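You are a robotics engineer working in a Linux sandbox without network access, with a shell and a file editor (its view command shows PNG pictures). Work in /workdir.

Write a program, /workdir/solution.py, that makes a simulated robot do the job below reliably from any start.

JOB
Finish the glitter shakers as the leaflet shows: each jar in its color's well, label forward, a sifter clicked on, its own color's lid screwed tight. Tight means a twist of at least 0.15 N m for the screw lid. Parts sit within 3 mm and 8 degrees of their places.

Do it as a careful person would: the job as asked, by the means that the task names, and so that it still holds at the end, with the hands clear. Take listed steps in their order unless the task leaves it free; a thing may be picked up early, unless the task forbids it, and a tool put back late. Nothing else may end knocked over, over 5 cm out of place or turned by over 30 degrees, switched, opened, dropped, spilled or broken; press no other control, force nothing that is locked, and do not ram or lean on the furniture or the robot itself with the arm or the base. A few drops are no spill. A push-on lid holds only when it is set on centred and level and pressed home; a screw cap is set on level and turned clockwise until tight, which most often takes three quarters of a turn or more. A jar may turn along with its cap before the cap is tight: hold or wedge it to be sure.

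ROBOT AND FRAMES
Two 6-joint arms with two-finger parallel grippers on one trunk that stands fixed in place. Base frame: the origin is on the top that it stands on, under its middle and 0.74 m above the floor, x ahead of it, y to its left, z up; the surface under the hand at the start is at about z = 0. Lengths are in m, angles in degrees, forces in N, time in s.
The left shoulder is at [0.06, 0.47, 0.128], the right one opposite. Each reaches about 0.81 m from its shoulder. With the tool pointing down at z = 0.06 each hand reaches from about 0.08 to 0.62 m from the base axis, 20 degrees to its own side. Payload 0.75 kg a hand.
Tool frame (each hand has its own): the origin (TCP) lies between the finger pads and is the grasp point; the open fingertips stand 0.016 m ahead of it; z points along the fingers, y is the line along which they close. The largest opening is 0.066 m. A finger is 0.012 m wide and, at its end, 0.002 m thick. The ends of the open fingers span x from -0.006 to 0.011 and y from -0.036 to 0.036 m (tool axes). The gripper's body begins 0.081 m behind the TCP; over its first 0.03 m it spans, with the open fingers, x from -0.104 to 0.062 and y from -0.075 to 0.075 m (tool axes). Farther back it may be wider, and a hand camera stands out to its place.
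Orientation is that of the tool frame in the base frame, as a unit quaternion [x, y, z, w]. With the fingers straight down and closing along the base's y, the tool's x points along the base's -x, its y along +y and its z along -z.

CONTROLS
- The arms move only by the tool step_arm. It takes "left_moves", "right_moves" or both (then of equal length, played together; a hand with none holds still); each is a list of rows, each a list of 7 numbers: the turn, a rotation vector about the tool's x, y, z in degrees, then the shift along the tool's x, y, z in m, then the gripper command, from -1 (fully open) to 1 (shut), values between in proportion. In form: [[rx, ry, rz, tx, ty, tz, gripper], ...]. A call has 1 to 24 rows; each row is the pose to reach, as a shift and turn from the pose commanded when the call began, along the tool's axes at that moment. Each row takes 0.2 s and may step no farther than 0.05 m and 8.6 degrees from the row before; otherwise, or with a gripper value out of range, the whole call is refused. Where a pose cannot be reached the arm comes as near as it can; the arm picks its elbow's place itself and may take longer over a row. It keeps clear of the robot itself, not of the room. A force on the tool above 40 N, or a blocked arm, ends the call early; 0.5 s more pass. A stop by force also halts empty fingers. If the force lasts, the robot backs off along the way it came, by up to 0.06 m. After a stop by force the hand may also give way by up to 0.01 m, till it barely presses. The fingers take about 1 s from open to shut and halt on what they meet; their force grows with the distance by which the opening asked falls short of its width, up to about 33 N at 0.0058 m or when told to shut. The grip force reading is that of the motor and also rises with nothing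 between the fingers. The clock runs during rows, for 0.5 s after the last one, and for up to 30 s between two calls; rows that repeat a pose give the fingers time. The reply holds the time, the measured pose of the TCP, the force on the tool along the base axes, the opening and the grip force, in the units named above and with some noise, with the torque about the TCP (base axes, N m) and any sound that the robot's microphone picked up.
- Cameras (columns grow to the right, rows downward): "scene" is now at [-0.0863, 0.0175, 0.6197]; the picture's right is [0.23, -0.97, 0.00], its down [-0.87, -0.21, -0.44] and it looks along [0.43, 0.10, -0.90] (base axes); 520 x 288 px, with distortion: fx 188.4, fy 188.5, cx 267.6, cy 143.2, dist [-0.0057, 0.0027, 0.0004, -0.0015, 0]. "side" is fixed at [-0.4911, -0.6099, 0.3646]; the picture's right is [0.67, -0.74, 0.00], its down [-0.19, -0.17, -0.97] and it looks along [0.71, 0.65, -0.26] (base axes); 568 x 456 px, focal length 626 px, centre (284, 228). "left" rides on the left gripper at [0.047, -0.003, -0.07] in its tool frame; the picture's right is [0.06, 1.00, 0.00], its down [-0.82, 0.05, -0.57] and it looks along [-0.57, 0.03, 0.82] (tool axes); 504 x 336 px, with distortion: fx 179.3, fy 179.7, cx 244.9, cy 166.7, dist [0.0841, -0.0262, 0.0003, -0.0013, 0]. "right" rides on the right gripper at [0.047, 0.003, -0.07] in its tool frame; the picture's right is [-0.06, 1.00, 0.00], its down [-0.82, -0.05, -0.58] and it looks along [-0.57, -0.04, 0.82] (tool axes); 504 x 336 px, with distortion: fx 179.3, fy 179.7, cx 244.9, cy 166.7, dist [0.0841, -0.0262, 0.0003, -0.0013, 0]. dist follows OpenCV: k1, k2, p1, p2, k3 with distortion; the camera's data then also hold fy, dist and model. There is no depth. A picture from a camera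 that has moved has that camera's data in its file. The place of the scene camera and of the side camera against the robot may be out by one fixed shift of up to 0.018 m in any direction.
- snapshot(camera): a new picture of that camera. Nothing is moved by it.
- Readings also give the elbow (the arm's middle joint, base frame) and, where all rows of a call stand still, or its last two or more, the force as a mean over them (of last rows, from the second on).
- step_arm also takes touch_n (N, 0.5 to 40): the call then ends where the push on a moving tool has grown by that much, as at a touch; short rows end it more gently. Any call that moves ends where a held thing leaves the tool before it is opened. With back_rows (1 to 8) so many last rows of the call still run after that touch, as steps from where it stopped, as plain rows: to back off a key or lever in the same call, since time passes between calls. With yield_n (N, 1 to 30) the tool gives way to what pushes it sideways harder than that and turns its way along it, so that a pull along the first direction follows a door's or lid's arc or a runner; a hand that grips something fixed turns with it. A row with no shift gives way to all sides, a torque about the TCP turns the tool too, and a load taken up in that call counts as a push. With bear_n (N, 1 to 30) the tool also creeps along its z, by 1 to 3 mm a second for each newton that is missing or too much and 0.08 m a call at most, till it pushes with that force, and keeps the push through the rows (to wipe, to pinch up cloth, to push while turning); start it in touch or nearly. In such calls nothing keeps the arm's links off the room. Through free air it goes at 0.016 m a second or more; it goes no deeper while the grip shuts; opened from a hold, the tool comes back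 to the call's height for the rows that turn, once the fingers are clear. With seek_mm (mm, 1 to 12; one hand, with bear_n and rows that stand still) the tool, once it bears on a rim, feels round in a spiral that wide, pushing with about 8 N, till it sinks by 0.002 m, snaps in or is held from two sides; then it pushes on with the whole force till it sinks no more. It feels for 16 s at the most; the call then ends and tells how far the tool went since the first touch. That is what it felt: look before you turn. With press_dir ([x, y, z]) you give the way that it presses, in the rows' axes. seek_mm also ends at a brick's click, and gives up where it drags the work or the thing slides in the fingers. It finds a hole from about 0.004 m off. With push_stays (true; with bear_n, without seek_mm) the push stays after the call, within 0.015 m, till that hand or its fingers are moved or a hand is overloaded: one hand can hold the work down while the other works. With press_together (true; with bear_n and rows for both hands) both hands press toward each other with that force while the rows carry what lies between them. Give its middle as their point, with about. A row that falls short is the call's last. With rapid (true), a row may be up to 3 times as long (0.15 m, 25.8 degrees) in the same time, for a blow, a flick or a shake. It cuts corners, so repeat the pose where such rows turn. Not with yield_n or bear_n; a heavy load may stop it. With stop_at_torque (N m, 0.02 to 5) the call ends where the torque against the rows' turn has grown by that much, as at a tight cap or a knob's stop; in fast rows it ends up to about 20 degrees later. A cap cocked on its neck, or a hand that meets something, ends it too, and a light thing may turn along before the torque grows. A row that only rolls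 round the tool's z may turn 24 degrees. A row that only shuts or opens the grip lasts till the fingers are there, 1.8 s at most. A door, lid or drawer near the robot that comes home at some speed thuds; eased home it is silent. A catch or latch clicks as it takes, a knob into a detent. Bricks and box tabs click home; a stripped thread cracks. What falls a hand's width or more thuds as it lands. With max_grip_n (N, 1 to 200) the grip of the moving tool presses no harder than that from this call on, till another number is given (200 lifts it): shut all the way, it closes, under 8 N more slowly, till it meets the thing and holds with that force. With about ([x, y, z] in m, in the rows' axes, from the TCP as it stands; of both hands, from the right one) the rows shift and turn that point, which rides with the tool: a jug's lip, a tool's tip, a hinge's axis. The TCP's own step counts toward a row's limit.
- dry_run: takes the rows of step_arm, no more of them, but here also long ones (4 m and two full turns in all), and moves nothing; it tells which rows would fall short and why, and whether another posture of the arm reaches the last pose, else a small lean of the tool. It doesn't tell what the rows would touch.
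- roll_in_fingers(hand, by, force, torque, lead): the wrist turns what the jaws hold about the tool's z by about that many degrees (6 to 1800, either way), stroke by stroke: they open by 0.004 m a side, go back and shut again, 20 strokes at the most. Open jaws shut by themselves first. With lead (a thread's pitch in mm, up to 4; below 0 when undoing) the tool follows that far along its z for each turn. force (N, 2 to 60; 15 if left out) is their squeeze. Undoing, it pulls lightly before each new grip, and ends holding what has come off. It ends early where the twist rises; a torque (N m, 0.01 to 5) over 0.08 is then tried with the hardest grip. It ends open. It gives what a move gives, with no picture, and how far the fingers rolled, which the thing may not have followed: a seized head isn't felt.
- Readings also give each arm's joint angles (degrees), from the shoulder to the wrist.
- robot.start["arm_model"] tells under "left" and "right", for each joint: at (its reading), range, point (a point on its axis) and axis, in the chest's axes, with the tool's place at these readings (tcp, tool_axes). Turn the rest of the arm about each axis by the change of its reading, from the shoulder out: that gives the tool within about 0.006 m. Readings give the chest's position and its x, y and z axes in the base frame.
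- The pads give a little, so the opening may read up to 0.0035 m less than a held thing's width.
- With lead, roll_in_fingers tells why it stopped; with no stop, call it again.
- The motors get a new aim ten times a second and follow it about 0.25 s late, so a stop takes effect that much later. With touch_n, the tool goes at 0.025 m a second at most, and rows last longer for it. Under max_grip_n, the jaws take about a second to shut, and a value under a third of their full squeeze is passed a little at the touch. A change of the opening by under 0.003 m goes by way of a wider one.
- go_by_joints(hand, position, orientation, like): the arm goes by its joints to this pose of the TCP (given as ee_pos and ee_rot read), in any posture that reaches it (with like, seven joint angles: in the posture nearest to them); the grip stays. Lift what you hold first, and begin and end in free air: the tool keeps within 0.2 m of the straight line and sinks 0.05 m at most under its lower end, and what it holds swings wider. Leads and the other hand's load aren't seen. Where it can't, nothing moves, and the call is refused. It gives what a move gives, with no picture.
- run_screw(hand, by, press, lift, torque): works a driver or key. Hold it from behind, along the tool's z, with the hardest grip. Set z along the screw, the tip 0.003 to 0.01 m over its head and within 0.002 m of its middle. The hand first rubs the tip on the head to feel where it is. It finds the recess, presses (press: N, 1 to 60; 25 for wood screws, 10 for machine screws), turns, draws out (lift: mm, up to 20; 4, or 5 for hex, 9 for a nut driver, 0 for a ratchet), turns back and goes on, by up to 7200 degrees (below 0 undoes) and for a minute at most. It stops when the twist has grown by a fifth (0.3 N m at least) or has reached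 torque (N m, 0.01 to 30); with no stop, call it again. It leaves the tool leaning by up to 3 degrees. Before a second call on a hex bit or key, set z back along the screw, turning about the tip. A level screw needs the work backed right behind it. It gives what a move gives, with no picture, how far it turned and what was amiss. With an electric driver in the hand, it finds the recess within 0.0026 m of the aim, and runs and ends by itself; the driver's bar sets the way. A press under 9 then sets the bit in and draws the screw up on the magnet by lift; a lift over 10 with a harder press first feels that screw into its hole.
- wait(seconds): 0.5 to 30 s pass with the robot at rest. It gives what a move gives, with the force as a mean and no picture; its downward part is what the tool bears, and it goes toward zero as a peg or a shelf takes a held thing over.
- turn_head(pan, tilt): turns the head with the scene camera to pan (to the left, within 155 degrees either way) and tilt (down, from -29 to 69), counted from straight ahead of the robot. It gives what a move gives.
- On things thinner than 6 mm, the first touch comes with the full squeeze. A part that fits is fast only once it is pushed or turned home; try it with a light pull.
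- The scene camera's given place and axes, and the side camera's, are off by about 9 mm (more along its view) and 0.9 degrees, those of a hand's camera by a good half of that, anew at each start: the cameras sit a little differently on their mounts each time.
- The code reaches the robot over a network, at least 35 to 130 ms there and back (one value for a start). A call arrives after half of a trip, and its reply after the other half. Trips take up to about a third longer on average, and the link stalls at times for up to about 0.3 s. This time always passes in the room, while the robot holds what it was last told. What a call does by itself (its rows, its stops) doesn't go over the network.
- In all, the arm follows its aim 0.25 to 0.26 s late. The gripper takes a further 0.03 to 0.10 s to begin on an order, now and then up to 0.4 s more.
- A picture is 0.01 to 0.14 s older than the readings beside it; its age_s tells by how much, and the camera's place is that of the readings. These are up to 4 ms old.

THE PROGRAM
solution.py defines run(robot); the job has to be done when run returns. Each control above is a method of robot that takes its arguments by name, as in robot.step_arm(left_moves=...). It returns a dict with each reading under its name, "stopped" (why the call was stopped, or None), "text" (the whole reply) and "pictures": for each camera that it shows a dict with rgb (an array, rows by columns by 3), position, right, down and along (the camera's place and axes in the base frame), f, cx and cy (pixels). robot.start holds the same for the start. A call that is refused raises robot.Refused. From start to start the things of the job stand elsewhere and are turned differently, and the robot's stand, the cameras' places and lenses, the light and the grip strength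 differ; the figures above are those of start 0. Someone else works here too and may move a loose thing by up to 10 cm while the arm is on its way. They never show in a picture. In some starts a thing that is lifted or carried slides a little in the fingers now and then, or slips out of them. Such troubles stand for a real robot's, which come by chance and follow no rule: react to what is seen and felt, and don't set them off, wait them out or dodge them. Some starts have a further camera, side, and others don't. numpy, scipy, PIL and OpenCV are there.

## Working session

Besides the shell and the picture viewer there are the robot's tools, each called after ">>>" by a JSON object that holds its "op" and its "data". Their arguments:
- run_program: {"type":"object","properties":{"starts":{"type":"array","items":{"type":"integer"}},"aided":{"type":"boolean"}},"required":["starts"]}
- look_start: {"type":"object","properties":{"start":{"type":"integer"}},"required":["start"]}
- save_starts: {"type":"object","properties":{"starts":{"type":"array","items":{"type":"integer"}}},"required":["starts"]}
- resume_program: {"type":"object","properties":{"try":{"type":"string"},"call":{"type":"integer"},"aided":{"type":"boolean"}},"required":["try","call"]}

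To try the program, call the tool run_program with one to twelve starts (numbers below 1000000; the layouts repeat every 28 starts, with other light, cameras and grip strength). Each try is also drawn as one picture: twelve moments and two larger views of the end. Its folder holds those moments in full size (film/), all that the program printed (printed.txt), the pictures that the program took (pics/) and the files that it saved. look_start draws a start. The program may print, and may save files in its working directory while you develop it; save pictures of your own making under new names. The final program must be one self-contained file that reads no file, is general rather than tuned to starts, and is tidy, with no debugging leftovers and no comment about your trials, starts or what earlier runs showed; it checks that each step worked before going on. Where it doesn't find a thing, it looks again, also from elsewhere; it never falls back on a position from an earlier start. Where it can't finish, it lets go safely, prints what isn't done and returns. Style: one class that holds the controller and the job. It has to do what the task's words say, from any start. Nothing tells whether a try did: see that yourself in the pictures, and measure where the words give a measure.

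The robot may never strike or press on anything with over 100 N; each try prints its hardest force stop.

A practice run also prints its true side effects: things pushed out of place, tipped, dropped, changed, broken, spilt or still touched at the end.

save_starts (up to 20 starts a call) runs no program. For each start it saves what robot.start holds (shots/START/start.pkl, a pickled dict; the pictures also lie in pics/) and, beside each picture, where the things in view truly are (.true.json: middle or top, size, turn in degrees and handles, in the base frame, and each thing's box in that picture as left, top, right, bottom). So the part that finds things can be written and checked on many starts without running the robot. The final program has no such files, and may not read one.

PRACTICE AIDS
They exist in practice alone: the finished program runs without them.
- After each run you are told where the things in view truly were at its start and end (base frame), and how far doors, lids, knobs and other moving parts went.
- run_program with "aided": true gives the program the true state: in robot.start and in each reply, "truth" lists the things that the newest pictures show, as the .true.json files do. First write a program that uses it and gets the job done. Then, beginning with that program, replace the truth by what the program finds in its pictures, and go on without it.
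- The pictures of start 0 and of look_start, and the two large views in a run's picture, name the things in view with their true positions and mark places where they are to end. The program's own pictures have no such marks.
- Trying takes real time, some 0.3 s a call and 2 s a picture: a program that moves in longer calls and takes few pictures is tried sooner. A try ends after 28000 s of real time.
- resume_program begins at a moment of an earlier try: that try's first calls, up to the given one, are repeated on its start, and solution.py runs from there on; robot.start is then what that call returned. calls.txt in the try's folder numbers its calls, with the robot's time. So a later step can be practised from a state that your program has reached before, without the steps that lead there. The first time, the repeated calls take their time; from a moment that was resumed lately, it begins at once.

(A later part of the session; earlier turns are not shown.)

```bash
cd /workdir && cat parts/p0_head.py parts/p1_geom.py parts/p2_vision.py
```

```text
"""Finish the glitter shakers: jars into their wells, sifters clicked on, lids screwed tight.

The arms' readings and the cameras' mounts are a few millimetres and degrees off, so every
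picture also calibrates the robot: the outlines of known things are fitted to it, and one least
squares problem ties all these sightings, the places of the things and the robot's errors together.
Moves are planned against a model of the table and driven with the joints' friction allowed for.
"""
from collections import Counter
from itertools import product
from types import SimpleNamespace as Record

import cv2
import numpy as np
from scipy.optimize import linear_sum_assignment
from scipy.spatial.transform import Rotation

DEG = np.pi / 180
UP = np.array([0.0, 0.0, 1.0])
HANDS = ("left", "right")
SIDE = {"left": 1, "right": -1}

# The arms. Joints: swing, shoulder, elbow, forearm roll, wrist pitch, wrist roll.
SHOULDER = {hand: np.array([0.06, 0.47 * SIDE[hand], 0.128]) for hand in HANDS}
LINKS = np.array([[0, 0, 0], [0.0595, 0, 0.3], [0, 0, 0.3], [0, 0, 0], [0, 0, 0], [0, 0, 0.2]])
JOINT_AXES = (2, 1, 1, 2, 1, 2)
JOINT_LOW = np.array([-170, -100, 23, -170, 10, -167]) * DEG
JOINT_HIGH = np.array([170, 67, 172, 170, 122, 167]) * DEG
OPEN = 0.066
TIP = 0.016

# How far off each arm may be: joint zeros, sag of shoulder and elbow, base, camera place and turn.
ARM_DOUBT = np.r_[np.array([0.6, 0.6, 0.6, 2, 0.8, 3, 0.3, 0.3]) * DEG, [0.003] * 3, [0.005] * 3, [0.6 * DEG] * 3]
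SCENE_DOUBT = np.r_[[0.01] * 3, [1 * DEG] * 3]
ERRORS_OF = {"left": slice(0, 17), "right": slice(17, 34), "scene": slice(34, 40)}

# The things. Each has its origin in the middle of its foot; labels face along its -y. The wells
# follow the caddy's x in the leaflet's order of colours.
COLOURS = ("pink", "white", "green", "purple")
KINDS = ("jar", "sifter", "lid")
UPRIGHT, ON_SIDE, UPSIDE_DOWN = 0, 1, 2
CADDY = np.array([0.15, 0.042, 0.038])
WELL_HALF = 0.0219
WELL_PITCH = 0.072
WELL_FLOOR = 0.01
JAR_HALF = 0.0202
JAR_SHOULDER = 0.070
NECK_RADIUS = 0.019
HEIGHT = {"jar": 0.087, "sifter": 0.0098, "lid": 0.021}
RADIUS = {"jar": 0.0155, "sifter": 0.0179, "lid": 0.0215}
SEAT_HEIGHT = {"sifter": 0.079, "lid": 0.071}
SHEET = np.array([[0.21, -0.094, 0.003], [0.21, 0.05, 0.265]])
TRAYS = ((0.1, 0.145), (0.1, 0.1))
TRAY_FLOOR = 0.004
TRAY_RIM = 0.01
TIGHT = 0.15

# How they look: tints against the table's, a label's tint against its jar's, and the least merit
# with which an outline has to fit.
TINT = {"pink": [0.47, 0.17], "white": [0.1, 0.02], "green": [-0.35, -0.13], "purple": [0.3, 0.45]}
LABEL_TINT = {"pink": [-0.3, -0.22], "white": [0.045, -0.078], "green": [0.4, 0.0], "purple": [-0.08, -0.4]}
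LEAST_MERIT = {"jar": 0.35, "sifter": 0.54, "lid": 0.54}

# How each kind of part is held: its width, what the fingers read on it, the point of the tool that
# lies on its axis, that point's height over its foot (and a higher one, to clear a rim), and how far
# over its grip the hand takes a look.
WIDTH = {"jar": 2 * JAR_HALF, "sifter": 2 * RADIUS["sifter"], "lid": 2 * RADIUS["lid"]}
GRIPPED = {"jar": 0.0403, "sifter": 0.0345, "lid": 0.0411}
GRIP_POINT = {"jar": [0.002, 0, 0.004], "sifter": [0.004, 0, TIP], "lid": [0.001, 0, TIP]}
GRIP_HEIGHTS = {"jar": [0.054], "sifter": [0.0025, 0.007], "lid": [0.005, 0.011]}
HOVER = {"jar": 0.06, "sifter": 0.035, "lid": 0.04}

# How far the fingers may lean from a part's axis when it stands, lies or is upside down, and the
# shift from a cap's seat at which the hand's camera sees that seat past the cap.
PITCHES = ((0, 10, 18, 26, 34, -12, -24, -32), (35, 42, 48, 55, -35, -42, -48, -55), (132, 138, -132, -138))
PEEK = np.array([-0.035, 0, -0.04])

# Where a part is tried, in the tool's axes from where it seems to belong, until it goes home.
RETRIES = np.array([[0, 0, 0], [0, 0, 0], [1.5, 0, 0], [-1.5, 0, 0], [0, 1.5, 0], [0, -1.5, 0], [3, 0, 0], [-3, 0, 0]]) / 1000

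# Views of the table for each hand: degrees inward round its shoulder, radius, degrees of wrist turn.
PARKED = (-70, 0.3, 0)
SWEEP = ((-18, 0.34, 90), (3, 0.34, 90), (25, 0.34, 90), (50, 0.34, 90), (72, 0.34, 90), (76, 0.38, 0),
         (80, 0.35, -90), (55, 0.36, -90), (50, 0.43, 0), (30, 0.36, -90), (22, 0.43, 0), (5, 0.36, -90))
TABLE = np.array([[-0.1, -0.64], [0.74, 0.66]])


# ---------------------------------------------------------------------------------------------
# Geometry and kinematics


def turn(axis, angle):
    """Rotation matrices about the x, y or z axis (0, 1, 2), for one angle or an array of them."""
    angle = np.asarray(angle, float)
    i, j = (axis + 1) % 3, (axis + 2) % 3
    out = np.zeros(angle.shape + (3, 3))
    out[..., axis, axis] = 1
    out[..., i, i] = out[..., j, j] = np.cos(angle)
    out[..., j, i] = np.sin(angle)
    out[..., i, j] = -np.sin(angle)
    return out


def rotation(vector):
    return Rotation.from_rotvec(vector).as_matrix()


def rotation_vector(matrix):
    return Rotation.from_matrix(matrix).as_rotvec()


def transposed(matrix):
    return np.swapaxes(matrix, -1, -2)


def apply(matrix, vector):
    return (matrix @ np.asarray(vector, float)[..., None])[..., 0]


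def norm(vector):
    return np.linalg.norm(vector, axis=-1)


def wrap(angle, period=2 * np.pi):
    return (angle + period / 2) % period - period / 2


def heading(angle):
    return np.stack([np.cos(angle), np.sin(angle), np.zeros_like(angle)], -1)


def bearing(vector):
    return np.arctan2(vector[..., 1], vector[..., 0])


def downward(yaw, pitch=0.0):
    """Tool axes with the fingers down and the camera looking along yaw; pitch leans them that way."""
    return turn(2, yaw) @ turn(1, np.pi - np.asarray(pitch))


def yaw_of(tool):
    return wrap(bearing(tool[..., 1]) - np.pi / 2)


def forward(joints):
    """Place and axes of the tool, and a point and the axis of each joint, from the shoulder."""
    axes, place = np.eye(3), np.zeros(joints.shape[:-1] + (3,))
    points, lines = [], []
    for k, axis in enumerate(JOINT_AXES):
        axes = axes @ turn(axis, joints[..., k])
        points.append(place)
        lines.append(axes[..., axis])
        place = place + axes @ LINKS[k]
    return place, axes, np.stack(points, -2), np.stack(lines, -2)


def inverse(place, axes):
    """Joint angles, elbow up, for a tool pose given from the shoulder."""
    wrist = place - apply(axes, LINKS[5])
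    upper, fore = norm(LINKS[1]), norm(LINKS[2])
    crank = np.arctan2(LINKS[1, 0], LINKS[1, 2])
    bend = np.arccos(np.clip((norm(wrist) ** 2 - upper**2 - fore**2) / (2 * upper * fore), -1, 1))
    lean = np.arctan2(norm(wrist[..., :2]), wrist[..., 2])
    shoulder = lean - crank - np.arctan2(fore * np.sin(bend), upper + fore * np.cos(bend))
    rest = transposed(turn(2, bearing(wrist)) @ turn(1, shoulder + bend + crank)) @ axes
    return np.stack([bearing(wrist), shoulder, bend + crank, bearing(rest[..., 2]),
                     np.arccos(np.clip(rest[..., 2, 2], -1, 1)), np.arctan2(rest[..., 2, 1], -rest[..., 2, 0])], -1)


def levers(joints):
    """How far the arm's weight hangs out from the shoulder and from the elbow, each up to about 1."""
    elbow = np.sin(joints[..., 1] + joints[..., 2])
    return np.stack([0.6 * np.sin(joints[..., 1] + 0.2) + 0.45 * elbow, elbow], -1)


def joint_errors(joints, errors):
    out = np.zeros_like(joints) + errors[:6]
    out[..., 1:3] += levers(joints) * errors[6:8]
    return out


def route(start, goal, centre, step):
    """Poses from one to another, swinging round the shoulder, so the wrist never rolls past its end."""
    ends = []
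    for place, axes in (start, goal):
        out, yaw = place - centre, yaw_of(axes)
        ends.append(np.r_[bearing(out), norm(out[:2]), out[2], wrap(yaw - bearing(out)),
                          rotation_vector(downward(yaw).T @ axes)])
    change = ends[1] - ends[0]
    length = norm([change[0] * max(ends[0][1], ends[1][1]), change[1], change[2]])
    angle = norm([change[0] + change[3], *change[4:]])
    count = int(np.ceil(max(length / step, angle / min(7 * DEG, step * 5), 1)))
    way = ends[0] + change * np.arange(1, count + 1)[:, None] / count
    places = centre + heading(way[:, 0]) * way[:, 1:2] + UP * way[:, 2:3]
    return places, downward(way[:, 0] + way[:, 3]) @ rotation(way[:, 4:])


def station(hand, inward, radius, wrist, height):
    """A pose over the table, fingers down, given in degrees round that hand's shoulder."""
    toward = -SIDE[hand] * inward * DEG
    return SHOULDER[hand] * [1, 1, 0] + heading(toward) * radius + UP * height, downward(toward - SIDE[hand] * wrist * DEG)


def upright(yaw, tip=UPRIGHT):
    """A thing's axes: tipped by quarter turns toward its x, then turned by its yaw."""
    return turn(2, yaw) @ turn(1, tip * np.pi / 2)


def hold_for(kind, tool, height):
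    """A part's place and axes in the frame of a tool with these axes that grips it at that height."""
    return GRIP_POINT[kind] - height * tool[2], tool.T


def tool_for(hold, place, axes):
    """The pose of the tool when the part that it so holds has that place and those axes."""
    tool = axes @ transposed(hold[1])
    return place - apply(tool, hold[0]), tool


def solid(centre, axes, half, rounding=0.0):
    """A box whose upright edges are rounded; with no width of its own it is a cylinder."""
    return np.r_[centre, np.ravel(axes), half, rounding]


def cylinder(foot, radius, height):
    return solid(foot + UP * height / 2, np.eye(3), [0, 0, height / 2], radius)


def rod(start, end, radius):
    along = (end - start) / norm(end - start)
    axes = turn(2, bearing(along)) @ turn(1, np.arccos(along[2]))
    return solid((start + end) / 2, axes, [0, 0, norm(end - start) / 2], radius)


def distance_to(solids, points):
    """Distance from each point to the nearest of the solids, below zero inside one."""
    nearest = np.full(points.shape[:-1], np.inf)
    for body in solids:
        out = np.abs((points - body[:3]) @ body[3:12].reshape(3, 3)) - body[12:15]
        x, y, z = out[..., 0], out[..., 1], out[..., 2]
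        side = np.hypot(np.maximum(x, 0), np.maximum(y, 0)) + np.minimum(np.maximum(x, y), 0) - body[15]
        apart = np.hypot(np.maximum(side, 0), np.maximum(z, 0)) + np.minimum(np.maximum(side, z), 0)
        nearest = np.minimum(nearest, apart)
    return nearest


def near(solids, points, reach):
    """Those of the solids that may come within reach of any of the points."""
    low, high = points.reshape(-1, 3).min(0), points.reshape(-1, 3).max(0)
    return [body for body in solids if norm(np.clip(body[:3], low, high) - body[:3]) < norm(body[12:15]) + body[15] + reach]


def hand_balls(gap):
    """Balls (x, y, z, radius) in the tool frame that cover the fingers, the gripper and its cameras."""
    balls = []
    for side in (-1, 1):
        for rise in (0.0015, 0.008, 0.016, 0.027, 0.042, 0.06, 0.08):
            taper = min(rise, 0.06)
            radius = 0.0012 + 0.27 * taper
            front, back = 0.0102 + 0.17 * taper - radius, -0.0025 - 0.35 * taper + radius
            for x in np.linspace(back, front, 3 if rise < 0.02 else 2):
                balls.append([x, side * (gap / 2 + radius), TIP - rise, radius])
        balls += [[x, side * y, -0.1, 0.02] for x in (-0.018, 0.018) for y in (0.02, 0.057)]
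        balls += [[-0.085, side * 0.01, -0.102, 0.022], [-0.085, side * 0.01, -0.125, 0.024]]
    balls += [[0.05, 0, -0.078, 0.014], [-0.05, 0, -0.125, 0.02], [0, 0, -0.14, 0.04], [0, 0, -0.2, 0.042]]
    return np.array(balls)


def part_balls(kind):
    """Balls that cover a carried part, in its own frame."""
    if kind == "jar":
        return np.array([[x, y, z, 0.007] for x in (-0.0142, 0.0142) for y in (-0.0142, 0.0142)
                         for z in (0.007, 0.025, 0.045, 0.063)] + [[0, 0, 0.072, 0.017]])
    rim = heading(np.arange(8) * np.pi / 4) * (RADIUS[kind] - 0.005)
    return np.array([[x, y, z, 0.005] for x, y, _ in rim for z in (0.005, HEIGHT[kind] - 0.005)])


def axes_of(thing):
    return upright(thing.yaw, thing.tip)


def middle_of(thing):
    return thing.place + axes_of(thing)[:, 2] * HEIGHT[thing.kind] / 2


def resting(kind, tip, spot, yaw, colour=None):
    """A part that rests with its middle over that spot."""
    part = Record(kind=kind, tip=tip, yaw=yaw, colour=colour, place=np.zeros(3), seat=None)
    rise = WIDTH[kind] / 2 if tip == ON_SIDE else HEIGHT[kind] / 2
    part.place = spot + UP * rise - middle_of(part)
    return part


def part_solids(kind, place, axes, margin=0.0):
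    middle, half = place + axes[:, 2] * HEIGHT[kind] / 2, [0, 0, HEIGHT[kind] / 2]
    if kind != "jar":
        return [solid(middle, axes, half, RADIUS[kind] + margin)]
    body = [JAR_HALF - 0.003, JAR_HALF - 0.003, JAR_SHOULDER / 2]
    return [solid(place + axes[:, 2] * body[2], axes, body, 0.003 + margin), solid(middle, axes, half, NECK_RADIUS + margin)]


def solids_of(thing):
    axes = axes_of(thing)
    if thing.kind == "caddy":
        return [solid(thing.place + UP * CADDY[2] / 2, axes, CADDY * [1, 1, 0.5])]
    if thing.kind == "tray":
        x, y = np.array(thing.half) - 0.002
        rims = [([side * x, 0], [0.002, y]) for side in (-1, 1)] + [([0, side * y], [x, 0.002]) for side in (-1, 1)]
        return [solid(thing.place + axes @ [*at, TRAY_RIM / 2], axes, [*half, TRAY_RIM / 2]) for at, half in rims]
    if thing.kind == "leaflet":
        (half, front, _), rise = SHEET[0], SHEET[1] - SHEET[0]
        sheet = solid(thing.place + axes @ (SHEET.mean(0) * [0, 1, 1]), axes @ turn(0, -np.arctan2(*rise[1:])),
                      [half, 0.003, norm(rise) / 2])
        return [sheet, solid(thing.place, axes, [half, -front, 0.003]),
                solid(thing.place + axes @ [0, 0.05, 0.1], axes, [half, 0.045, 0.1])]
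    return part_solids(thing.kind, thing.place, axes)


def footprint(thing):
    return solid(thing.place, axes_of(thing), [*thing.half, 0.05])


def robot_solids():
    """The camera post and the arms' bases."""
    out = [cylinder(np.zeros(3), 0.048, 0.06), rod(np.array([0, 0, 0.05]), np.array([-0.14, 0, 0.6]), 0.025)]
    for shoulder in SHOULDER.values():
        foot = shoulder * [1, 1, 0]
        out += [cylinder(foot, 0.105, 0.01), cylinder(foot, 0.072, 0.08), cylinder(foot, 0.05, 0.17)]
    return out


# ---------------------------------------------------------------------------------------------
# Pictures and outlines. An outline is an array of points, each with the direction of its edge.


REVERSED = np.array([1, 1, 1, -1, -1, -1])


def make_view(name, picture):
    """A picture with its camera's data and a map of the directions of its edges."""
    rgb = np.asarray(picture["rgb"], np.float32)
    axes = Rotation.from_matrix(np.array([picture["right"], picture["down"], picture["along"]]).T).as_matrix()
    place = np.array(picture["position"], float)
    view = Record(name=name, smooth=cv2.GaussianBlur(rgb, (0, 0), 0.6), place=place, axes=axes,
                  focal=np.array([picture["f"], picture.get("fy", picture["f"])]),
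                  centre=np.array([picture["cx"], picture["cy"]]) - 0.25,
                  dist=np.array(picture.get("dist", np.zeros(5)), float), clear=np.ones(rgb.shape[:2], bool))
    view.grain = edge_directions(view.smooth)
    colours = view.smooth[::4, ::4].reshape(-1, 3)
    view.cast = np.median(tint(colours[colours.min(1) > np.percentile(colours.min(1), 70)]), 0)
    return view


def edge_directions(image, faint=0.12):
    """Per pixel, the doubled angle of the colour gradient as a vector: about 1 long on a clear edge."""
    level = np.log(image + 20)
    across, down = cv2.Sobel(level, cv2.CV_32F, 1, 0), cv2.Sobel(level, cv2.CV_32F, 0, 1)
    xx, xy, yy = (across * across).sum(2), (across * down).sum(2), (down * down).sum(2)
    return np.dstack([xx - yy, 2 * xy]) / (xx + yy + faint)[..., None]


def doubled(normals):
    x, y = normals[..., 0], normals[..., 1]
    return np.stack([x * x - y * y, 2 * x * y], -1)


def project(view, points):
    """Pixels of points in the base frame; those behind the camera or far aside land off the picture."""
    local = (points - view.place) @ view.axes
    depth = np.maximum(local[..., 2], 1e-4)
    x, y = local[..., 0] / depth, local[..., 1] / depth
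    k1, k2, p1, p2, k3 = view.dist
    r2 = np.minimum(x * x + y * y, 3.0)
    gain = 1 + r2 * (k1 + r2 * (k2 + r2 * k3))
    bent = np.stack([x * gain + 2 * p1 * x * y + p2 * (r2 + 2 * x * x),
                     y * gain + 2 * p2 * x * y + p1 * (r2 + 2 * y * y)], -1)
    return np.where(local[..., 2:] > 0.005, np.clip(bent * view.focal + view.centre, -3000, 3000), -3000)


def sample(image, pixels):
    """The image's values at pixels (any array of column, row), between pixel centres as well."""
    flat = pixels.reshape(-1, 2).astype(np.float32)
    padded = np.zeros((len(flat) // 1024 * 1024 + 1024, 2), np.float32)
    padded[:len(flat)] = flat
    out = cv2.remap(image, padded.reshape(-1, 1024, 2), None, cv2.INTER_LINEAR, borderMode=cv2.BORDER_REPLICATE)
    channels = 1 if image.ndim == 2 else image.shape[2]
    return out.reshape(-1, channels)[:len(flat)].reshape(pixels.shape[:-1] + image.shape[2:])


def in_picture(view, pixels):
    rows, columns = view.clear.shape
    u, v = np.round(pixels[..., 0]).astype(int), np.round(pixels[..., 1]).astype(int)
    inside = (u > 2) & (u < columns - 3) & (v > 2) & (v < rows - 3)
    return inside & view.clear[np.clip(v, 0, rows - 1), np.clip(u, 0, columns - 1)]


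def hidden(eye, points, solids):
    """Which points have one of the solids between them and the eye."""
    out = np.zeros(points.shape[:-1], bool)
    for body in near(solids, np.vstack([points.reshape(-1, 3), eye]), 0):
        axes = body[3:12].reshape(3, 3)
        start, ray = (points - body[:3]) @ axes, (eye - points) @ axes + 1e-9
        half = body[12:15] + [body[15], body[15], 0]
        low, high = (-half - start) / ray, (half - start) / ray
        enter = np.maximum(np.minimum(low, high).max(-1), 0)
        leave = np.minimum(np.maximum(low, high).min(-1), 1)
        through = leave > enter + 1e-3
        if not body[12]:
            closest = -(start[..., :2] * ray[..., :2]).sum(-1) / (ray[..., :2] ** 2).sum(-1)
            through &= norm(start[..., :2] + np.clip(closest, enter, leave)[..., None] * ray[..., :2]) < body[15]
        out |= through
    return out


def line(start, end, step, margin=0.08):
    start, end = np.array(start, float), np.array(end, float)
    share = np.linspace(margin, 1 - margin, max(3, int(norm(end - start) / step)))[:, None]
    return np.c_[start + (end - start) * share, np.tile((end - start) / norm(end - start), (len(share), 1))]


def loop(corners, step):
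    return np.vstack([line(a, b, step) for a, b in zip(corners, np.roll(corners, -1, 0))])


def rectangle(half_x, half_y, z, step, x=0.0):
    return loop([[x - half_x, -half_y, z], [x + half_x, -half_y, z], [x + half_x, half_y, z], [x - half_x, half_y, z]],
                step)


def ring(radius, z, count=36):
    angles = np.arange(count) * 2 * np.pi / count
    return np.c_[heading(angles) * radius + UP * z, heading(angles + np.pi / 2)]


def well_offset(index):
    return np.array([WELL_PITCH * (index - 1.5), 0, 0])


def jar_body(eye):
    """The silhouette of a jar's body, a box with rounded edges, seen from eye (in the jar's frame)."""
    fillet, half = 0.003, np.array([JAR_HALF, JAR_HALF, JAR_SHOULDER / 2])
    middle, edges = UP * half[2], []
    for along, first, second in (np.roll(np.eye(3), k, 0) for k in range(3)):
        for a, b in ((first, second), (first, -second), (-first, second), (-first, -second)):
            if ((eye - middle) @ a > half @ first) != ((eye - middle) @ b > half @ second):
                edge = line(middle + (a + b - along) * (half - fillet), middle + (a + b + along) * (half - fillet), 0.005)
                normal = np.cross(along, eye - edge[:, :3])
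                sign = np.sign(normal @ (a + b))[:, None]
                edges.append(np.c_[edge[:, :3] + fillet * sign * normal / norm(normal)[:, None], edge[:, 3:] * sign])
    body = np.vstack(edges)
    return body[~hidden(eye, body[:, :3], [cylinder(UP * JAR_SHOULDER, NECK_RADIUS + 0.001, 0.017)])]


def drum(eye, radius, height):
    """The edges of a cylinder that an eye beside it sees: the near half of each end, and two sides."""
    ends = [ring(radius, 0) * REVERSED, ring(radius, height)]
    edges = [end[(end[:, :2] @ eye[:2] > radius**2) | beyond] for end, beyond in zip(ends, (eye[2] < 0, eye[2] > height))]
    for side in (-1, 1):
        foot = radius * heading(bearing(eye) + side * np.arccos(radius / max(norm(eye[:2]), radius)))
        edges.append(line(*[foot, foot + UP * height][::-side], 0.003))
    return np.vstack(edges)


def outline(thing, eye):
    """The edges by which a thing is known, in its own frame, seen from eye in that frame."""
    if thing.kind == "caddy":
        wells = [rectangle(WELL_HALF, WELL_HALF, CADDY[2], 0.006, well_offset(k)[0]) * REVERSED
                 for k in range(4)]
        return np.vstack([rectangle(*CADDY, 0.007)] + wells)
    if thing.kind == "tray":
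        edges = rectangle(*thing.half, TRAY_RIM - 0.0005, 0.012)
        edges[np.cross(eye - edges[:, :3], edges[:, 3:])[:, 2] > 0, 2] = 0.003
        return edges
    if thing.kind == "leaflet":
        foot, top = SHEET
        return loop([foot * [-1, 1, 1], foot, top, top * [-1, 1, 1]], 0.012)
    if thing.kind == "jar":
        mouth = ring(RADIUS["jar"], HEIGHT["jar"])
        return np.vstack([mouth[(mouth[:, :2] @ eye[:2] > 0) | (eye[2] > HEIGHT["jar"])], jar_body(eye)])
    if thing.tip == ON_SIDE:
        return drum(eye, RADIUS[thing.kind], HEIGHT[thing.kind])
    if thing.tip == UPSIDE_DOWN:
        return ring(RADIUS[thing.kind], 0) * REVERSED
    return ring(RADIUS[thing.kind], HEIGHT[thing.kind])


def finger_corners(gap, side, length):
    """A finger's silhouette in the tool frame: up its outer edge, its two tip corners, up its inner edge."""
    outer, inner = np.array([0.0091, 0, 0.0161]), np.array([-0.0009, -0.0002, 0.0156])
    corners = np.array([outer + length * np.array([0.169, 0.54, -1]), outer,
                        inner, inner + length * np.array([-0.365, 0.102, -1])])
    return (corners + [0, gap / 2, 0]) * [1, side, 1]


def finger_outline(gap):
    corners = [finger_corners(gap, side, 0.02)[::side] for side in (-1, 1)]
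    return np.vstack([line(a, b, 0.0018, 0.15) for finger in corners for a, b in zip(finger, finger[1:])])


def mask_fingers(view, tool, gap, margin):
    covered = np.zeros(view.clear.shape, np.uint8)
    rows, columns = covered.shape
    for side in (-1, 1):
        shape = project(view, finger_corners(gap, side, 0.05) @ tool[1].T + tool[0])
        inner = shape[3] + 3 * (shape[3] - shape[2])
        border = columns / 2 + side * columns
        shape = np.vstack([[border, shape[0, 1]], shape, inner, [border, 2 * rows]])
        cv2.fillPoly(covered, [np.round(shape).astype(np.int32)], 1)
    view.clear = cv2.dilate(covered, np.ones((2 * margin + 1,) * 2, np.uint8)) == 0


def drawn(view, edges, place, axes):
    """Where an outline at that pose lies in the picture: its points, pixels and their normals."""
    points = apply(axes[..., None, :, :], edges[:, :3]) + place[..., None, :]
    pixels = project(view, points)
    along = project(view, points + 1e-4 * apply(axes[..., None, :, :], edges[:, 3:])) - pixels
    return points, pixels, along[..., ::-1] * [-1, 1] / (norm(along)[..., None] + 1e-12)


def agreement(view, edges, places, axes, blur):
    """How well the picture's edges follow an outline at each of many poses, from about 0 to 1."""
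    grain = cv2.GaussianBlur(view.grain, (0, 0), blur) if blur else view.grain
    _, pixels, normals = drawn(view, edges, places, axes)
    return ((sample(grain, pixels) * doubled(normals)).sum(-1) * in_picture(view, pixels)).mean(-1)


def nearest_edges(view, pixels, normals, reach):
    """Along each normal, the offset of the clearest colour step within reach, and its strength."""
    steps = np.arange(-reach - 1, reach + 1.01, 0.5)
    across = pixels[:, None] + steps[:, None] * normals[:, None]
    along = normals[:, None, ::-1] * [-1, 1]
    profile = sum(sample(view.smooth, across + k * along) for k in (-1, 0, 1)) / 3
    slope = norm(profile[:, 2:] - profile[:, :-2])
    before, here, after = slope[:, :-2], slope[:, 1:-1], slope[:, 2:]
    merit = np.where((here >= after) & (here > before), np.sqrt(here) * np.exp(-0.5 * (steps[2:-2] / reach) ** 2), 0)
    best = (np.arange(len(pixels)), merit.argmax(1))
    shift = (before - after)[best] / np.minimum((before - 2 * here + after)[best], -1e-6)
    return steps[2:-2][best[1]] + 0.25 * np.clip(shift, -1, 1), np.where(merit[best] > 0, here[best], 0)


def fit_outline(view, edges, place, axes, doubt, reaches=(3, 2, 1.5, 1.5)):
    """Move an outline onto the picture's edges, by about doubt (shift and turn) at most.

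    Gives the pose, the share of the outline that found an edge, and what the picture alone says
    about the pose as weights and pull: a further change d costs d.weights.d - 2 pull.d.
    """
    stiffness = np.diag(1 / np.r_[doubt, 0.2] ** 2)
    moved = np.zeros(7)
    for reach in reaches:
        _, pixels, normals = drawn(view, edges, place, axes)
        offsets, strength = nearest_edges(view, pixels, normals, reach)
        targets = pixels + offsets[:, None] * normals
        trust = in_picture(view, pixels) * strength**2 / (strength**2 + 5**2)
        for _ in range(3):
            points = edges[:, :3] @ axes.T + place
            pixels = project(view, points)
            misses = ((targets - pixels) * normals).sum(1) - moved[6]
            slopes = ((project(view, points + 1e-5 * np.eye(3)[:, None]) - pixels) * normals).sum(2).T / 1e-5
            slopes = np.c_[slopes, np.cross(points - place, slopes), np.ones(len(points))]
            weighted = slopes.T * trust / (1 + (misses / (0.4 * reach)) ** 2) ** 2 / 0.4**2
            weights, pull = weighted @ slopes, weighted @ misses
            step = np.linalg.solve(weights + stiffness, pull - stiffness @ moved)
            place, axes, moved = place + step[:3], rotation(step[3:6]) @ axes, moved + step
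    pull = pull - weights @ step
    bloom = weights[:6, 6] / (weights[6, 6] + stiffness[6, 6])
    return Record(place=place, axes=axes, share=np.mean((np.abs(misses) < 0.8) & (trust > 0.35)),
                  weights=weights[:6, :6] - np.outer(bloom, weights[6, :6]),
                  pull=pull[:6] - bloom * (pull[6] - stiffness[6, 6] * moved[6]))


def best_place(view, edges, place, axes, reach):
    """The place, up to reach aside on the same level, at which an outline fits best."""
    step = max(norm(place - view.place) / view.focal[0], reach / 14)
    steps = step * np.arange(-np.ceil(reach / step), np.ceil(reach / step) + 1)
    shifts = np.stack(np.meshgrid(steps, steps, [0]), -1).reshape(-1, 3)
    merit = agreement(view, edges, place + shifts, axes, 0.7)
    return place + shifts[np.argmax(merit - 0.06 * (norm(shifts) / steps[-1]) ** 2)]


def tint(colours):
    """Red and blue against green, on a log scale: the same in bright and in dim light."""
    level = np.log(colours + 12)
    return level[..., [0, 2]] - level[..., 1:2]
```

```bash
cd /workdir && cat parts/p3_find.py parts/p4_core.py
```

```text
# ---------------------------------------------------------------------------------------------
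# Finding things. A picture is laid flat on a level grid, where outlines keep their size.


def level_grid(low, high, step):
    x, y = np.meshgrid(np.arange(low[0], high[0], step), np.arange(low[1], high[1], step), indexing="ij")
    return np.stack([x, y, np.zeros_like(x)], -1)


def laid_flat(view, points, screens=()):
    """The directions of the picture's edges at a level grid of points, and which of these it shows."""
    pixels = project(view, points)
    image = sample(view.smooth, pixels)
    seen = in_picture(view, pixels).astype(np.uint8)
    coarse = ~hidden(view.place, points[2::4, 2::4], screens)
    seen &= cv2.resize(coarse.astype(np.uint8), seen.shape[::-1], interpolation=cv2.INTER_NEAREST)
    return edge_directions(image) * seen[..., None], seen.astype(np.float32)


def level_match(grain, seen, edges, yaw, step):
    """For a level outline centred on each cell: how well the edges follow it, and what share of it shows."""
    points, along = edges[:, :3] @ turn(2, yaw).T, edges[:, 3:] @ turn(2, yaw).T
    half = int(norm(points[:, :2]).max() / step) + 1
    cells = tuple((np.round(points[:, :2] / step).astype(int) + half).T)
    kernel = np.zeros((2 * half + 1, 2 * half + 1, 3), np.float32)
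    np.add.at(kernel, cells, np.c_[doubled(along[:, :2] * [1, -1]), np.ones(len(edges))] / len(edges))
    sums = [cv2.filter2D(layer, -1, kernel[..., k], borderType=cv2.BORDER_CONSTANT)
            for k, layer in enumerate((grain[..., 0], grain[..., 1], seen))]
    return sums[0] + sums[1], sums[2]


def find_level(view, thing, yaws, middle, reach, taken=(), step=0.004):
    """The place within reach of a middle, and the yaw, at which the caddy or a tray fits best, and how well."""
    edges = outline(thing, None) if thing.kind == "caddy" else rectangle(*thing.half, TRAY_RIM / 2, 0.006)
    border = reach + norm(thing.half)
    grid = level_grid(middle - border, middle + border, step)
    grain, seen = laid_flat(view, grid + UP * edges[0, 2])
    grain = cv2.GaussianBlur(grain, (0, 0), 0.8)
    allowed = (np.abs(grid[..., :2] - middle) <= reach).all(-1) & (distance_to(taken, grid) > 0.03)
    merit = np.array([level_match(grain, seen, edges, yaw, step)[0] * allowed for yaw in yaws])
    best = np.unravel_index(merit.argmax(), merit.shape)
    return grid[best[1:]], yaws[best[0]], merit[best]


def plan_of(kind, tip):
    """A part's outline from straight above, round its middle, and the yaws at which that differs."""
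    if tip != ON_SIDE:
        return ring(RADIUS[kind], HEIGHT[kind], 72), np.zeros(1)
    if kind == "jar":
        middle = (JAR_SHOULDER - HEIGHT[kind]) / 2
        return rectangle(JAR_SHOULDER / 2, JAR_HALF, 1.6 * JAR_HALF, 0.002, middle), np.arange(0, 360, 15) * DEG
    return rectangle(HEIGHT[kind] / 2, RADIUS[kind], 1.4 * RADIUS[kind], 0.002), np.arange(0, 360, 20) * DEG


def likely_places(views, grid, kind, tip, screens, count):
    """The cells of a grid over which the views together best show such a part, each with a yaw."""
    edges, yaws = plan_of(kind, tip)
    step, tops = grid[1, 0, 0] - grid[0, 0, 0], grid + UP * (edges[0, 2] + TRAY_FLOOR / 2)
    total, weights = np.zeros((2, len(yaws)) + grid.shape[:2], np.float32)
    for view in views:
        sharp = sharpness(view, tops)
        if sharp.any():
            window = tuple(slice(max(cells.min() - 4, 0), cells.max() + 5) for cells in np.nonzero(sharp))
            grain, seen = laid_flat(view, tops[window], screens)
            for k, yaw in enumerate(yaws):
                match, share = level_match(grain, seen, edges, yaw, step)
                weight = sharp[window] * (share > 0.5)
                total[k][window] += weight * cv2.dilate(match, np.ones((3, 3)))
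                weights[k][window] += weight * share
    merits = total / (weights + 0.15)
    merit, found = cv2.GaussianBlur(merits.max(0), (0, 0), 1), []
    while len(found) < count and merit.max() > 0.25:
        best = np.unravel_index(merit.argmax(), merit.shape)
        found.append((grid[best], yaws[merits[:, best[0], best[1]].argmax()]))
        merit[norm(grid - grid[best]) < 0.016] = 0
    return found


def sharpness(view, points):
    """How much a view counts at these points of the table: 1 from close above, 0 from far or aslant."""
    away = norm(points - view.place)
    size = away / view.focal[0] * np.sqrt(away / np.maximum(view.place[2] - points[..., 2], 0.01))
    return np.clip(0.002 / size, 0, 1) ** 3 * (size < (0.0035 if view.name in HANDS else 0.006))


def find_leaflet(view):
    """The place and yaw of the leaflet, which stands behind the work and faces the robot."""
    edges = outline(Record(kind="leaflet"), None)[::2]
    places = level_grid([0.44, -0.2], [0.74, 0.22], 0.008).reshape(-1, 3)
    yaws = np.arange(-105, -74, 3) * DEG
    merit = np.array([agreement(view, edges, places, turn(2, yaw), 1.5) for yaw in yaws])
    best = np.unravel_index(merit.argmax(), merit.shape)
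    return places[best[1]], yaws[best[0]]


def find_heaps(view, known):
    """Cylinders that cover the large coloured things, such as cloth, which are none of the known ones."""
    step = 0.005
    grid = level_grid(*TABLE, step) + UP * 0.025
    pixels = project(view, grid)
    coloured = norm(tint(sample(view.smooth, pixels)) - view.cast) > 0.25
    coloured &= in_picture(view, pixels) & ~hidden(view.place, grid, known) & (grid[..., 0] > 0)
    depth = step * cv2.distanceTransform(cv2.medianBlur(coloured.astype(np.uint8), 5), cv2.DIST_L2, 5)
    count, blobs = cv2.connectedComponents((depth > 0.015).astype(np.uint8))
    depth *= np.isin(blobs, [k for k in range(1, count) if depth[blobs == k].max() > 0.045])
    heaps = []
    while len(heaps) < 12 and depth.max() > 0:
        best = np.unravel_index(depth.argmax(), depth.shape)
        heaps.append(cylinder(grid[best] * [1, 1, 0], depth[best] + 0.01, min(0.025 + depth[best], 0.075)))
        depth[norm(grid - grid[best]) < depth[best]] = 0
    return heaps


# ---------------------------------------------------------------------------------------------


class Trouble(Exception):
    """A step didn't work out; spot tells where a new look may help."""

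    def __init__(self, reason, spot=None):
        super().__init__(reason)
        self.spot = spot


class ShakerJob:
    """The controller of the two arms and the job that they do."""

    def __init__(self, robot):
        self.robot = robot
        self.state = robot.start
        self.sounds = ""
        self.errors = np.zeros(40)
        self.marks, self.sightings, self.things, self.heaps = [], [], [], []
        self.caddy = None
        self.working = None
        self.errand = None
        self.tries = Counter()
        self.searches = 0
        self.arms = {}
        for hand in HANDS:
            place, axes = self.read_pose(hand)
            camera = make_view(hand, robot.start["pictures"][hand])
            self.arms[hand] = Record(
                mount=(axes.T @ (camera.place - place), axes.T @ camera.axes), aim=None, way=np.zeros(6),
                trim=np.zeros((2, 6)), grip=-1.0, load=None, hold=None, fingers_known=False)

    # -- What the robot reads, and what that means in truth ------------------------------------

    def call(self, control, **arguments):
        try:
            reply = getattr(self.robot, control)(**arguments)
        except self.robot.Refused as refusal:
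            raise Trouble(f"{control} was refused: {refusal}") from refusal
        if "left_ee_pos" in reply:
            self.state = reply
            self.sounds += "".join(row for row in reply["text"].splitlines() if row.startswith("heard"))
        return reply

    def read_pose(self, hand):
        return np.array(self.state[hand + "_ee_pos"]), Rotation.from_quat(self.state[hand + "_ee_rot"]).as_matrix()

    def read_joints(self, hand):
        place, axes = self.read_pose(hand)
        return inverse(place - SHOULDER[hand], axes)

    def gap(self, hand):
        return self.state[hand + "_finger_gap"]

    def true_arm(self, hand, joints):
        """As forward, but in the base frame and with the arm's errors allowed for."""
        errors = self.errors[ERRORS_OF[hand]]
        place, axes, points, lines = forward(joints + joint_errors(joints, errors))
        base = SHOULDER[hand] + errors[8:11]
        return place + base, axes, points + base, lines

    def pose(self, hand):
        return self.true_arm(hand, self.read_joints(hand))[:2]

    def load_pose(self, hand):
        (place, axes), hold = self.pose(hand), self.arms[hand].hold
        return place + axes @ hold[0], axes @ hold[1]

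    def joints_for(self, hand, place, axes):
        """What the joints read when the tool truly has that pose."""
        errors = self.errors[ERRORS_OF[hand]]
        joints = inverse(place - SHOULDER[hand] - errors[8:11], axes)
        return joints - joint_errors(joints, errors)

    def camera_on(self, hand, place, axes):
        errors, mount = self.errors[ERRORS_OF[hand]], self.arms[hand].mount
        return place + apply(axes, mount[0] + errors[11:14]), axes @ rotation(errors[14:17]) @ mount[1]

    def camera_of(self, name, reading):
        """A camera's true pose, and how it shifts and turns with each of its errors."""
        if name == "scene":
            errors = self.errors[ERRORS_OF[name]]
            place, axes = reading
            return place + axes @ errors[:3], axes @ rotation(errors[3:]), np.kron(np.eye(2), axes)
        tool_place, tool, points, lines = self.true_arm(name, reading)
        place, axes = self.camera_on(name, tool_place, tool)
        joints = np.vstack([np.cross(lines, place - points).T, lines.T])
        return place, axes, np.c_[joints, joints[:, 1:3] * levers(reading), np.eye(6)[:, :3], np.kron(np.eye(2), tool)]

    # -- The model of the table ----------------------------------------------------------------

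    def add_thing(self, kind, place, yaw, tip=UPRIGHT, half=None):
        thing = Record(kind=kind, colour=None, half=half, seat=None, home=False, label=np.zeros(4), inspected=False,
                       spoilt=[])
        self.things.append(thing)
        self.set_place(thing, place, yaw, tip)
        return thing

    def set_place(self, thing, place, yaw, tip=UPRIGHT, doubt=0.02):
        """A thing rests somewhere anew: earlier sightings of it go on serving the calibration only."""
        thing.place, thing.yaw, thing.tip = np.array(place, float), yaw, tip
        thing.mark = len(self.marks)
        doubts = [doubt, doubt, 0.002, 0.2] if thing.kind in KINDS else [doubt, doubt, 0.0002, 10 * doubt]
        self.marks.append(Record(guess=np.r_[place, yaw], value=np.r_[place, yaw], tip=tip, doubt=np.array(doubts)))

    def loosen(self, thing, doubt):
        """A thing may have shifted by about that much."""
        self.set_place(thing, thing.place, thing.yaw, thing.tip, doubt)

    def forget(self, part):
        self.things = [thing for thing in self.things if thing is not part]

    def of_kind(self, *kinds):
        return [thing for thing in self.things if thing.kind in kinds]

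    def resting_things(self, but=()):
        left_out = [*but, *(arm.load for arm in self.arms.values())]
        return [thing for thing in self.things if not any(thing is other for other in left_out)]

    def loose_parts(self):
        return [thing for thing in self.resting_things() if thing.kind in KINDS and thing.seat is None]

    def obstacles(self, but=()):
        return [body for thing in self.resting_things(but) for body in solids_of(thing)] + self.heaps + robot_solids()

    def floor_under(self, spot):
        """The point of the table, a tray or the caddy's top under a spot."""
        spot = spot * [1, 1, 0]
        under = [thing.kind for thing in self.of_kind("tray", "caddy") if distance_to([footprint(thing)], spot) < 0]
        return spot + UP * (CADDY[2] if "caddy" in under else TRAY_FLOOR if under else 0)

    def seated(self, kind, index):
        return next((thing for thing in self.of_kind(kind) if thing.seat == index), None)

    def seat_of(self, kind, index):
        """Where a part's foot is when it is home in or over that well."""
        if kind == "jar":
            return self.caddy.place + axes_of(self.caddy) @ well_offset(index) + UP * WELL_FLOOR
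        return self.seated("jar", index).place * [1, 1, 0] + UP * (WELL_FLOOR + SEAT_HEIGHT[kind])

    # -- Sightings and calibration -------------------------------------------------------------

    def picture(self, name):
        view = make_view(name, self.call("snapshot", camera=name)["pictures"][name])
        view.reading = view.place, view.axes
        if name in HANDS:
            mount = self.arms[name].mount
            tool = view.axes @ mount[1].T
            view.reading = inverse(view.place - tool @ mount[0] - SHOULDER[name], tool)
            view.gap = self.gap(name)
        view.screens = [body for hand in HANDS for body in self.arm_solids(hand, hand != name)]
        self.aim_views([view])
        return view

    def aim_views(self, views):
        """Give views their cameras' poses as they are now known."""
        for view in views:
            view.place, view.axes, _ = self.camera_of(view.name, view.reading)
            if view.name in HANDS:
                view.tool = self.true_arm(view.name, view.reading)[:2]
                mask_fingers(view, view.tool, view.gap, 3 if self.arms[view.name].fingers_known else 14)

    def arm_solids(self, hand, whole):
        """What a hand carries, and the whole arm too if asked."""
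        place, axes, points, _ = self.true_arm(hand, self.read_joints(hand))
        bodies = [rod(points[1], points[2], 0.045), rod(points[2], points[4], 0.04),
                  solid(place + axes @ [-0.02, 0, -0.16], axes, [0.085, 0.075, 0.08]),
                  solid(place + axes @ [0, 0, -0.032], axes, [0.022, 0.068, 0.05])] if whole else []
        load = self.arms[hand].load
        return bodies + (part_solids(load.kind, *self.load_pose(hand), 0.001) if load else [])

    def screens(self, view, but=()):
        """What may hide a thing in that view."""
        return self.obstacles([*but, *self.of_kind("tray")]) + view.screens

    def visible_outline(self, view, thing, but=()):
        """The part of a thing's outline that this view should show, and what share of it that is."""
        axes = axes_of(thing)
        edges = outline(thing, (view.place - thing.place) @ axes)
        points, pixels, _ = drawn(view, edges, thing.place, axes)
        seen = in_picture(view, pixels)
        if seen.any():
            seen &= ~hidden(view.place, points + UP * 0.0005, self.screens(view, [thing, *but]))
        return edges[seen], seen.mean()

    def fit(self, view, thing, reach):
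        """A thing's outline fitted within reach of where it is expected, if enough of it is in view."""
        edges, share = self.visible_outline(view, thing)
        if share < (0.4 if thing.kind in KINDS else 0.12) or len(edges) < 14:
            return None
        axes = axes_of(thing)
        tilt = (0.2 if thing.kind in KINDS else 1) * DEG
        return fit_outline(view, edges, best_place(view, edges, thing.place, axes, reach), axes,
                           [0.005, 0.005, 0.003, tilt, tilt, 6 * DEG])

    def sight(self, view, thing, reach=0.004):
        fit = self.fit(view, thing, reach)
        if fit and fit.share > 0.6:
            self.keep_sighting(view, thing.mark, fit)

    def sight_all(self, views, things, reach=0.004):
        for view in views:
            for thing in things:
                if view.name == "scene" or sharpness(view, thing.place + UP * 0.02):
                    self.sight(view, thing, reach)
        self.adjust()
        self.aim_views(views)

    def keep_sighting(self, view, mark, fit):
        """Store a fit in its camera's frame, as rows of a least squares problem."""
        values, vectors = np.linalg.eigh(fit.weights + 1e-6 * np.eye(6))
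        root = np.sqrt(np.maximum(values, 1e-6))
        rows, aims = (vectors * root).T, vectors.T @ fit.pull / root
        slack = np.r_[[0.0002 + 0.002 * norm(fit.place - view.place)] * 3, [0.15 * DEG] * 3]
        soften = np.linalg.inv(np.linalg.cholesky(np.eye(6) + (rows * slack**2) @ rows.T))
        self.sightings.append(Record(
            name=view.name, reading=view.reading, mark=mark, place=(fit.place - view.place) @ view.axes,
            axes=view.axes.T @ fit.axes, rows=soften @ rows @ np.kron(np.eye(2), view.axes), aims=soften @ aims))

    def adjust(self, rounds=2):
        """Find the robot's errors and the things' places that agree best with all sightings."""
        doubt = np.concatenate([ARM_DOUBT, ARM_DOUBT, SCENE_DOUBT] + [mark.doubt for mark in self.marks])
        for _ in range(rounds):
            off = np.concatenate([self.errors] + [mark.value - mark.guess for mark in self.marks])
            matrix, pull = np.diag(1 / doubt**2), -off / doubt**2
            cameras = {}
            for seen in self.sightings:
                if id(seen.reading) not in cameras:
                    cameras[id(seen.reading)] = self.camera_of(seen.name, seen.reading)
                columns, slopes, miss = self.sighting_terms(seen, *cameras[id(seen.reading)])
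                weight = 1 / (1 + miss @ miss / 25)
                matrix[np.ix_(columns, columns)] += weight * slopes.T @ slopes
                pull[columns] -= weight * slopes.T @ miss
            step = np.linalg.solve(matrix, pull)
            self.errors += step[:40]
            for mark, change in zip(self.marks, step[40:].reshape(-1, 4)):
                mark.value += change
        for thing in self.things:
            value = self.marks[thing.mark].value
            thing.place, thing.yaw = value[:3].copy(), value[3]

    def sighting_terms(self, seen, eye, camera, effects):
        """The unknowns that a sighting bears on, its slopes against them and its present misfit."""
        columns = np.arange(40)[ERRORS_OF[seen.name]]
        if seen.mark is None:
            place, axes = self.true_arm(seen.name, seen.reading)[:2]
            columns, effects, own = columns[11:], effects[:, 11:], np.zeros((6, 0))
        else:
            mark = self.marks[seen.mark]
            place, axes = mark.value[:3], upright(mark.value[3], mark.tip)
            columns, own = np.r_[columns, 40 + 4 * seen.mark + np.arange(4)], np.eye(6)[:, [0, 1, 2, 5]]
        slopes = np.c_[-np.vstack([effects[:3] + np.cross(effects[3:].T, place - eye).T, effects[3:]]), own]
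        twist = cv2.Rodrigues(camera.T @ axes @ seen.axes.T)[0][:, 0]
        miss = seen.rows @ np.r_[(place - eye) @ camera - seen.place, twist] - seen.aims
        return columns, seen.rows @ np.kron(np.eye(2), camera.T) @ slopes, miss

    def sight_fingers(self, hand, views):
        """Tie a hand's camera to its fingertips: they stay dark while the background changes."""
        view = Record(**vars(views[-1]))
        view.smooth = np.max([other.smooth for other in views], axis=0)
        view.smooth = np.minimum(view.smooth, np.percentile(view.smooth[:100], 10))
        view.clear = np.ones_like(view.clear)
        edges = finger_outline(view.gap)
        fit = fit_outline(view, edges, *view.tool, [0.005] * 3 + [0.7 * DEG] * 3, (16, 12, 8, 5, 3, 2, 1.5, 1.5))
        if fit.share > 0.8:
            self.keep_sighting(view, None, fit)
            self.arms[hand].fingers_known = True

    # -- Driving the arms ----------------------------------------------------------------------

    def lag(self, hand, joints, way):
        """How far a joint's aim has to lead it when it last moved that way: sag and friction."""
        shoulder, elbow = levers(joints)
        sag = np.array([0, -0.05 - 1.25 * shoulder, -0.45 * elbow, 0, 0, 0])
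        friction = np.array([0.16, 0.28 + 0.65 * shoulder, 0.36, 0.12, 0.15, 0.15])
        back, forth = self.arms[hand].trim
        return (sag + friction * way) * DEG + back * (1 - way) / 2 + forth * (1 + way) / 2

    def lead(self, hand, joints, aim, wanted):
        """Where the joints will be and what to aim them at, on the way to the wanted angles."""
        arm = self.arms[hand]
        turns_back = (wanted - joints) * arm.way < 0
        moves = np.abs(wanted - joints) > np.where(turns_back, [0.05, 0.12, 0.08, 0.12, 0.12, 0.4], 0.04) * DEG
        arm.way = np.where(moves, np.sign(wanted - joints), arm.way)
        return np.where(moves, wanted, joints), np.where(moves, wanted + self.lag(hand, wanted, arm.way), aim)

    def command(self, hand, aim, control, /, **arguments):
        """A call that leaves an arm with that aim, unless it is stopped; the load has to stay in hand."""
        arm = self.arms[hand]
        reply = self.call(control, **arguments)
        arm.aim = None if reply["stopped"] or "out of reach" in reply["text"] else aim
        if arm.load and self.gap(hand) < GRIPPED[arm.load.kind] / 2:
            raise Trouble(f"the {arm.load.kind} slipped out of the fingers")
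        if reply["stopped"] and "stop_at_torque" not in arguments:
            raise Trouble(f"the {hand} arm was stopped: {reply['stopped']}")
        return reply

    def send(self, hand, aim):
        place, axes = forward(aim)[:2]
        self.command(hand, aim, "go_by_joints", hand=hand, position=(place + SHOULDER[hand]).tolist(),
                     orientation=Rotation.from_matrix(axes).as_quat().tolist(), like=self.state[hand + "_joint angles"])

    def relax(self, hand):
        """Aim an arm at where it is, so that it neither presses nor creeps."""
        joints = self.read_joints(hand)
        self.arms[hand].way = np.zeros(6)
        self.send(hand, joints + self.lag(hand, joints, 0))

    def reach(self, hand, place, axes, free=True):
        """A short, exact move. In free air, the joints' lag is learnt from it."""
        arm = self.arms[hand]
        if arm.aim is None:
            self.relax(hand)
        start = self.read_joints(hand)
        wanted, aim = self.lead(hand, start, arm.aim, self.joints_for(hand, place, axes))
        self.send(hand, aim)
        miss = wanted - self.read_joints(hand)
        if free and np.abs(miss).max() < 1.2 * DEG:
            arm.trim += 0.7 * miss * (wanted != start) * (arm.way == np.array([[-1], [1]]))
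            arm.trim = np.clip(arm.trim, -0.6 * DEG, 0.6 * DEG)

    def settle(self, hand, place, axes, point=np.zeros(3), within=0.0006):
        """Nudge the tool until a point that rides with it is that close to its goal; height counts for less."""
        for _ in range(5):
            here, frame = self.pose(hand)
            if norm((place + axes @ point - here - frame @ point) * [1, 1, 0.4]) < within:
                break
            self.reach(hand, place, axes)

    def drive(self, hand, places, axes):
        """Take the tool through these poses, about one a row."""
        arm = self.arms[hand]
        if arm.aim is None:
            self.relax(hand)
        joints, aims = self.read_joints(hand), [arm.aim]
        for wanted in self.joints_for(hand, places, axes):
            joints, goal = self.lead(hand, joints, aims[-1], wanted)
            (here, frame), (there, turned) = forward(aims[-1])[:2], forward(goal)[:2]
            parts = int(max(norm(there - here) / 0.047, norm(rotation_vector(frame.T @ turned)) / (8.1 * DEG))) + 1
            aims += list(np.linspace(aims[-1], goal, parts + 1)[1:])
        for batch in np.array_split(aims[1:], -(-len(aims) // 24)):
            if arm.aim is None:
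                raise Trouble(f"the {hand} arm fell short on its way")
            (start, frame), (ends, frames) = forward(arm.aim)[:2], forward(batch)[:2]
            rows = np.c_[rotation_vector(frame.T @ frames) / DEG, (ends - start) @ frame, np.full(len(batch), arm.grip)]
            self.command(hand, batch[-1], "step_arm", **{hand + "_moves": rows.tolist()})

    def glide(self, hand, place, axes, step=0.035):
        self.drive(hand, *route(self.pose(hand), (place, axes), SHOULDER[hand], step))

    def rise(self, hand, height):
        """Lift the hand straight up, as far as it reaches."""
        place, axes = self.pose(hand)
        self.glide(hand, *self.raised(hand, place, axes, place[2] + height), 0.015)

    def set_gap(self, hand, gap):
        arm = self.arms[hand]
        arm.grip = float(np.clip(1 - 2 * gap / OPEN, -1, 1))
        self.command(hand, arm.aim, "step_arm", **{hand + "_moves": [[0.0] * 6 + [arm.grip]]})
```

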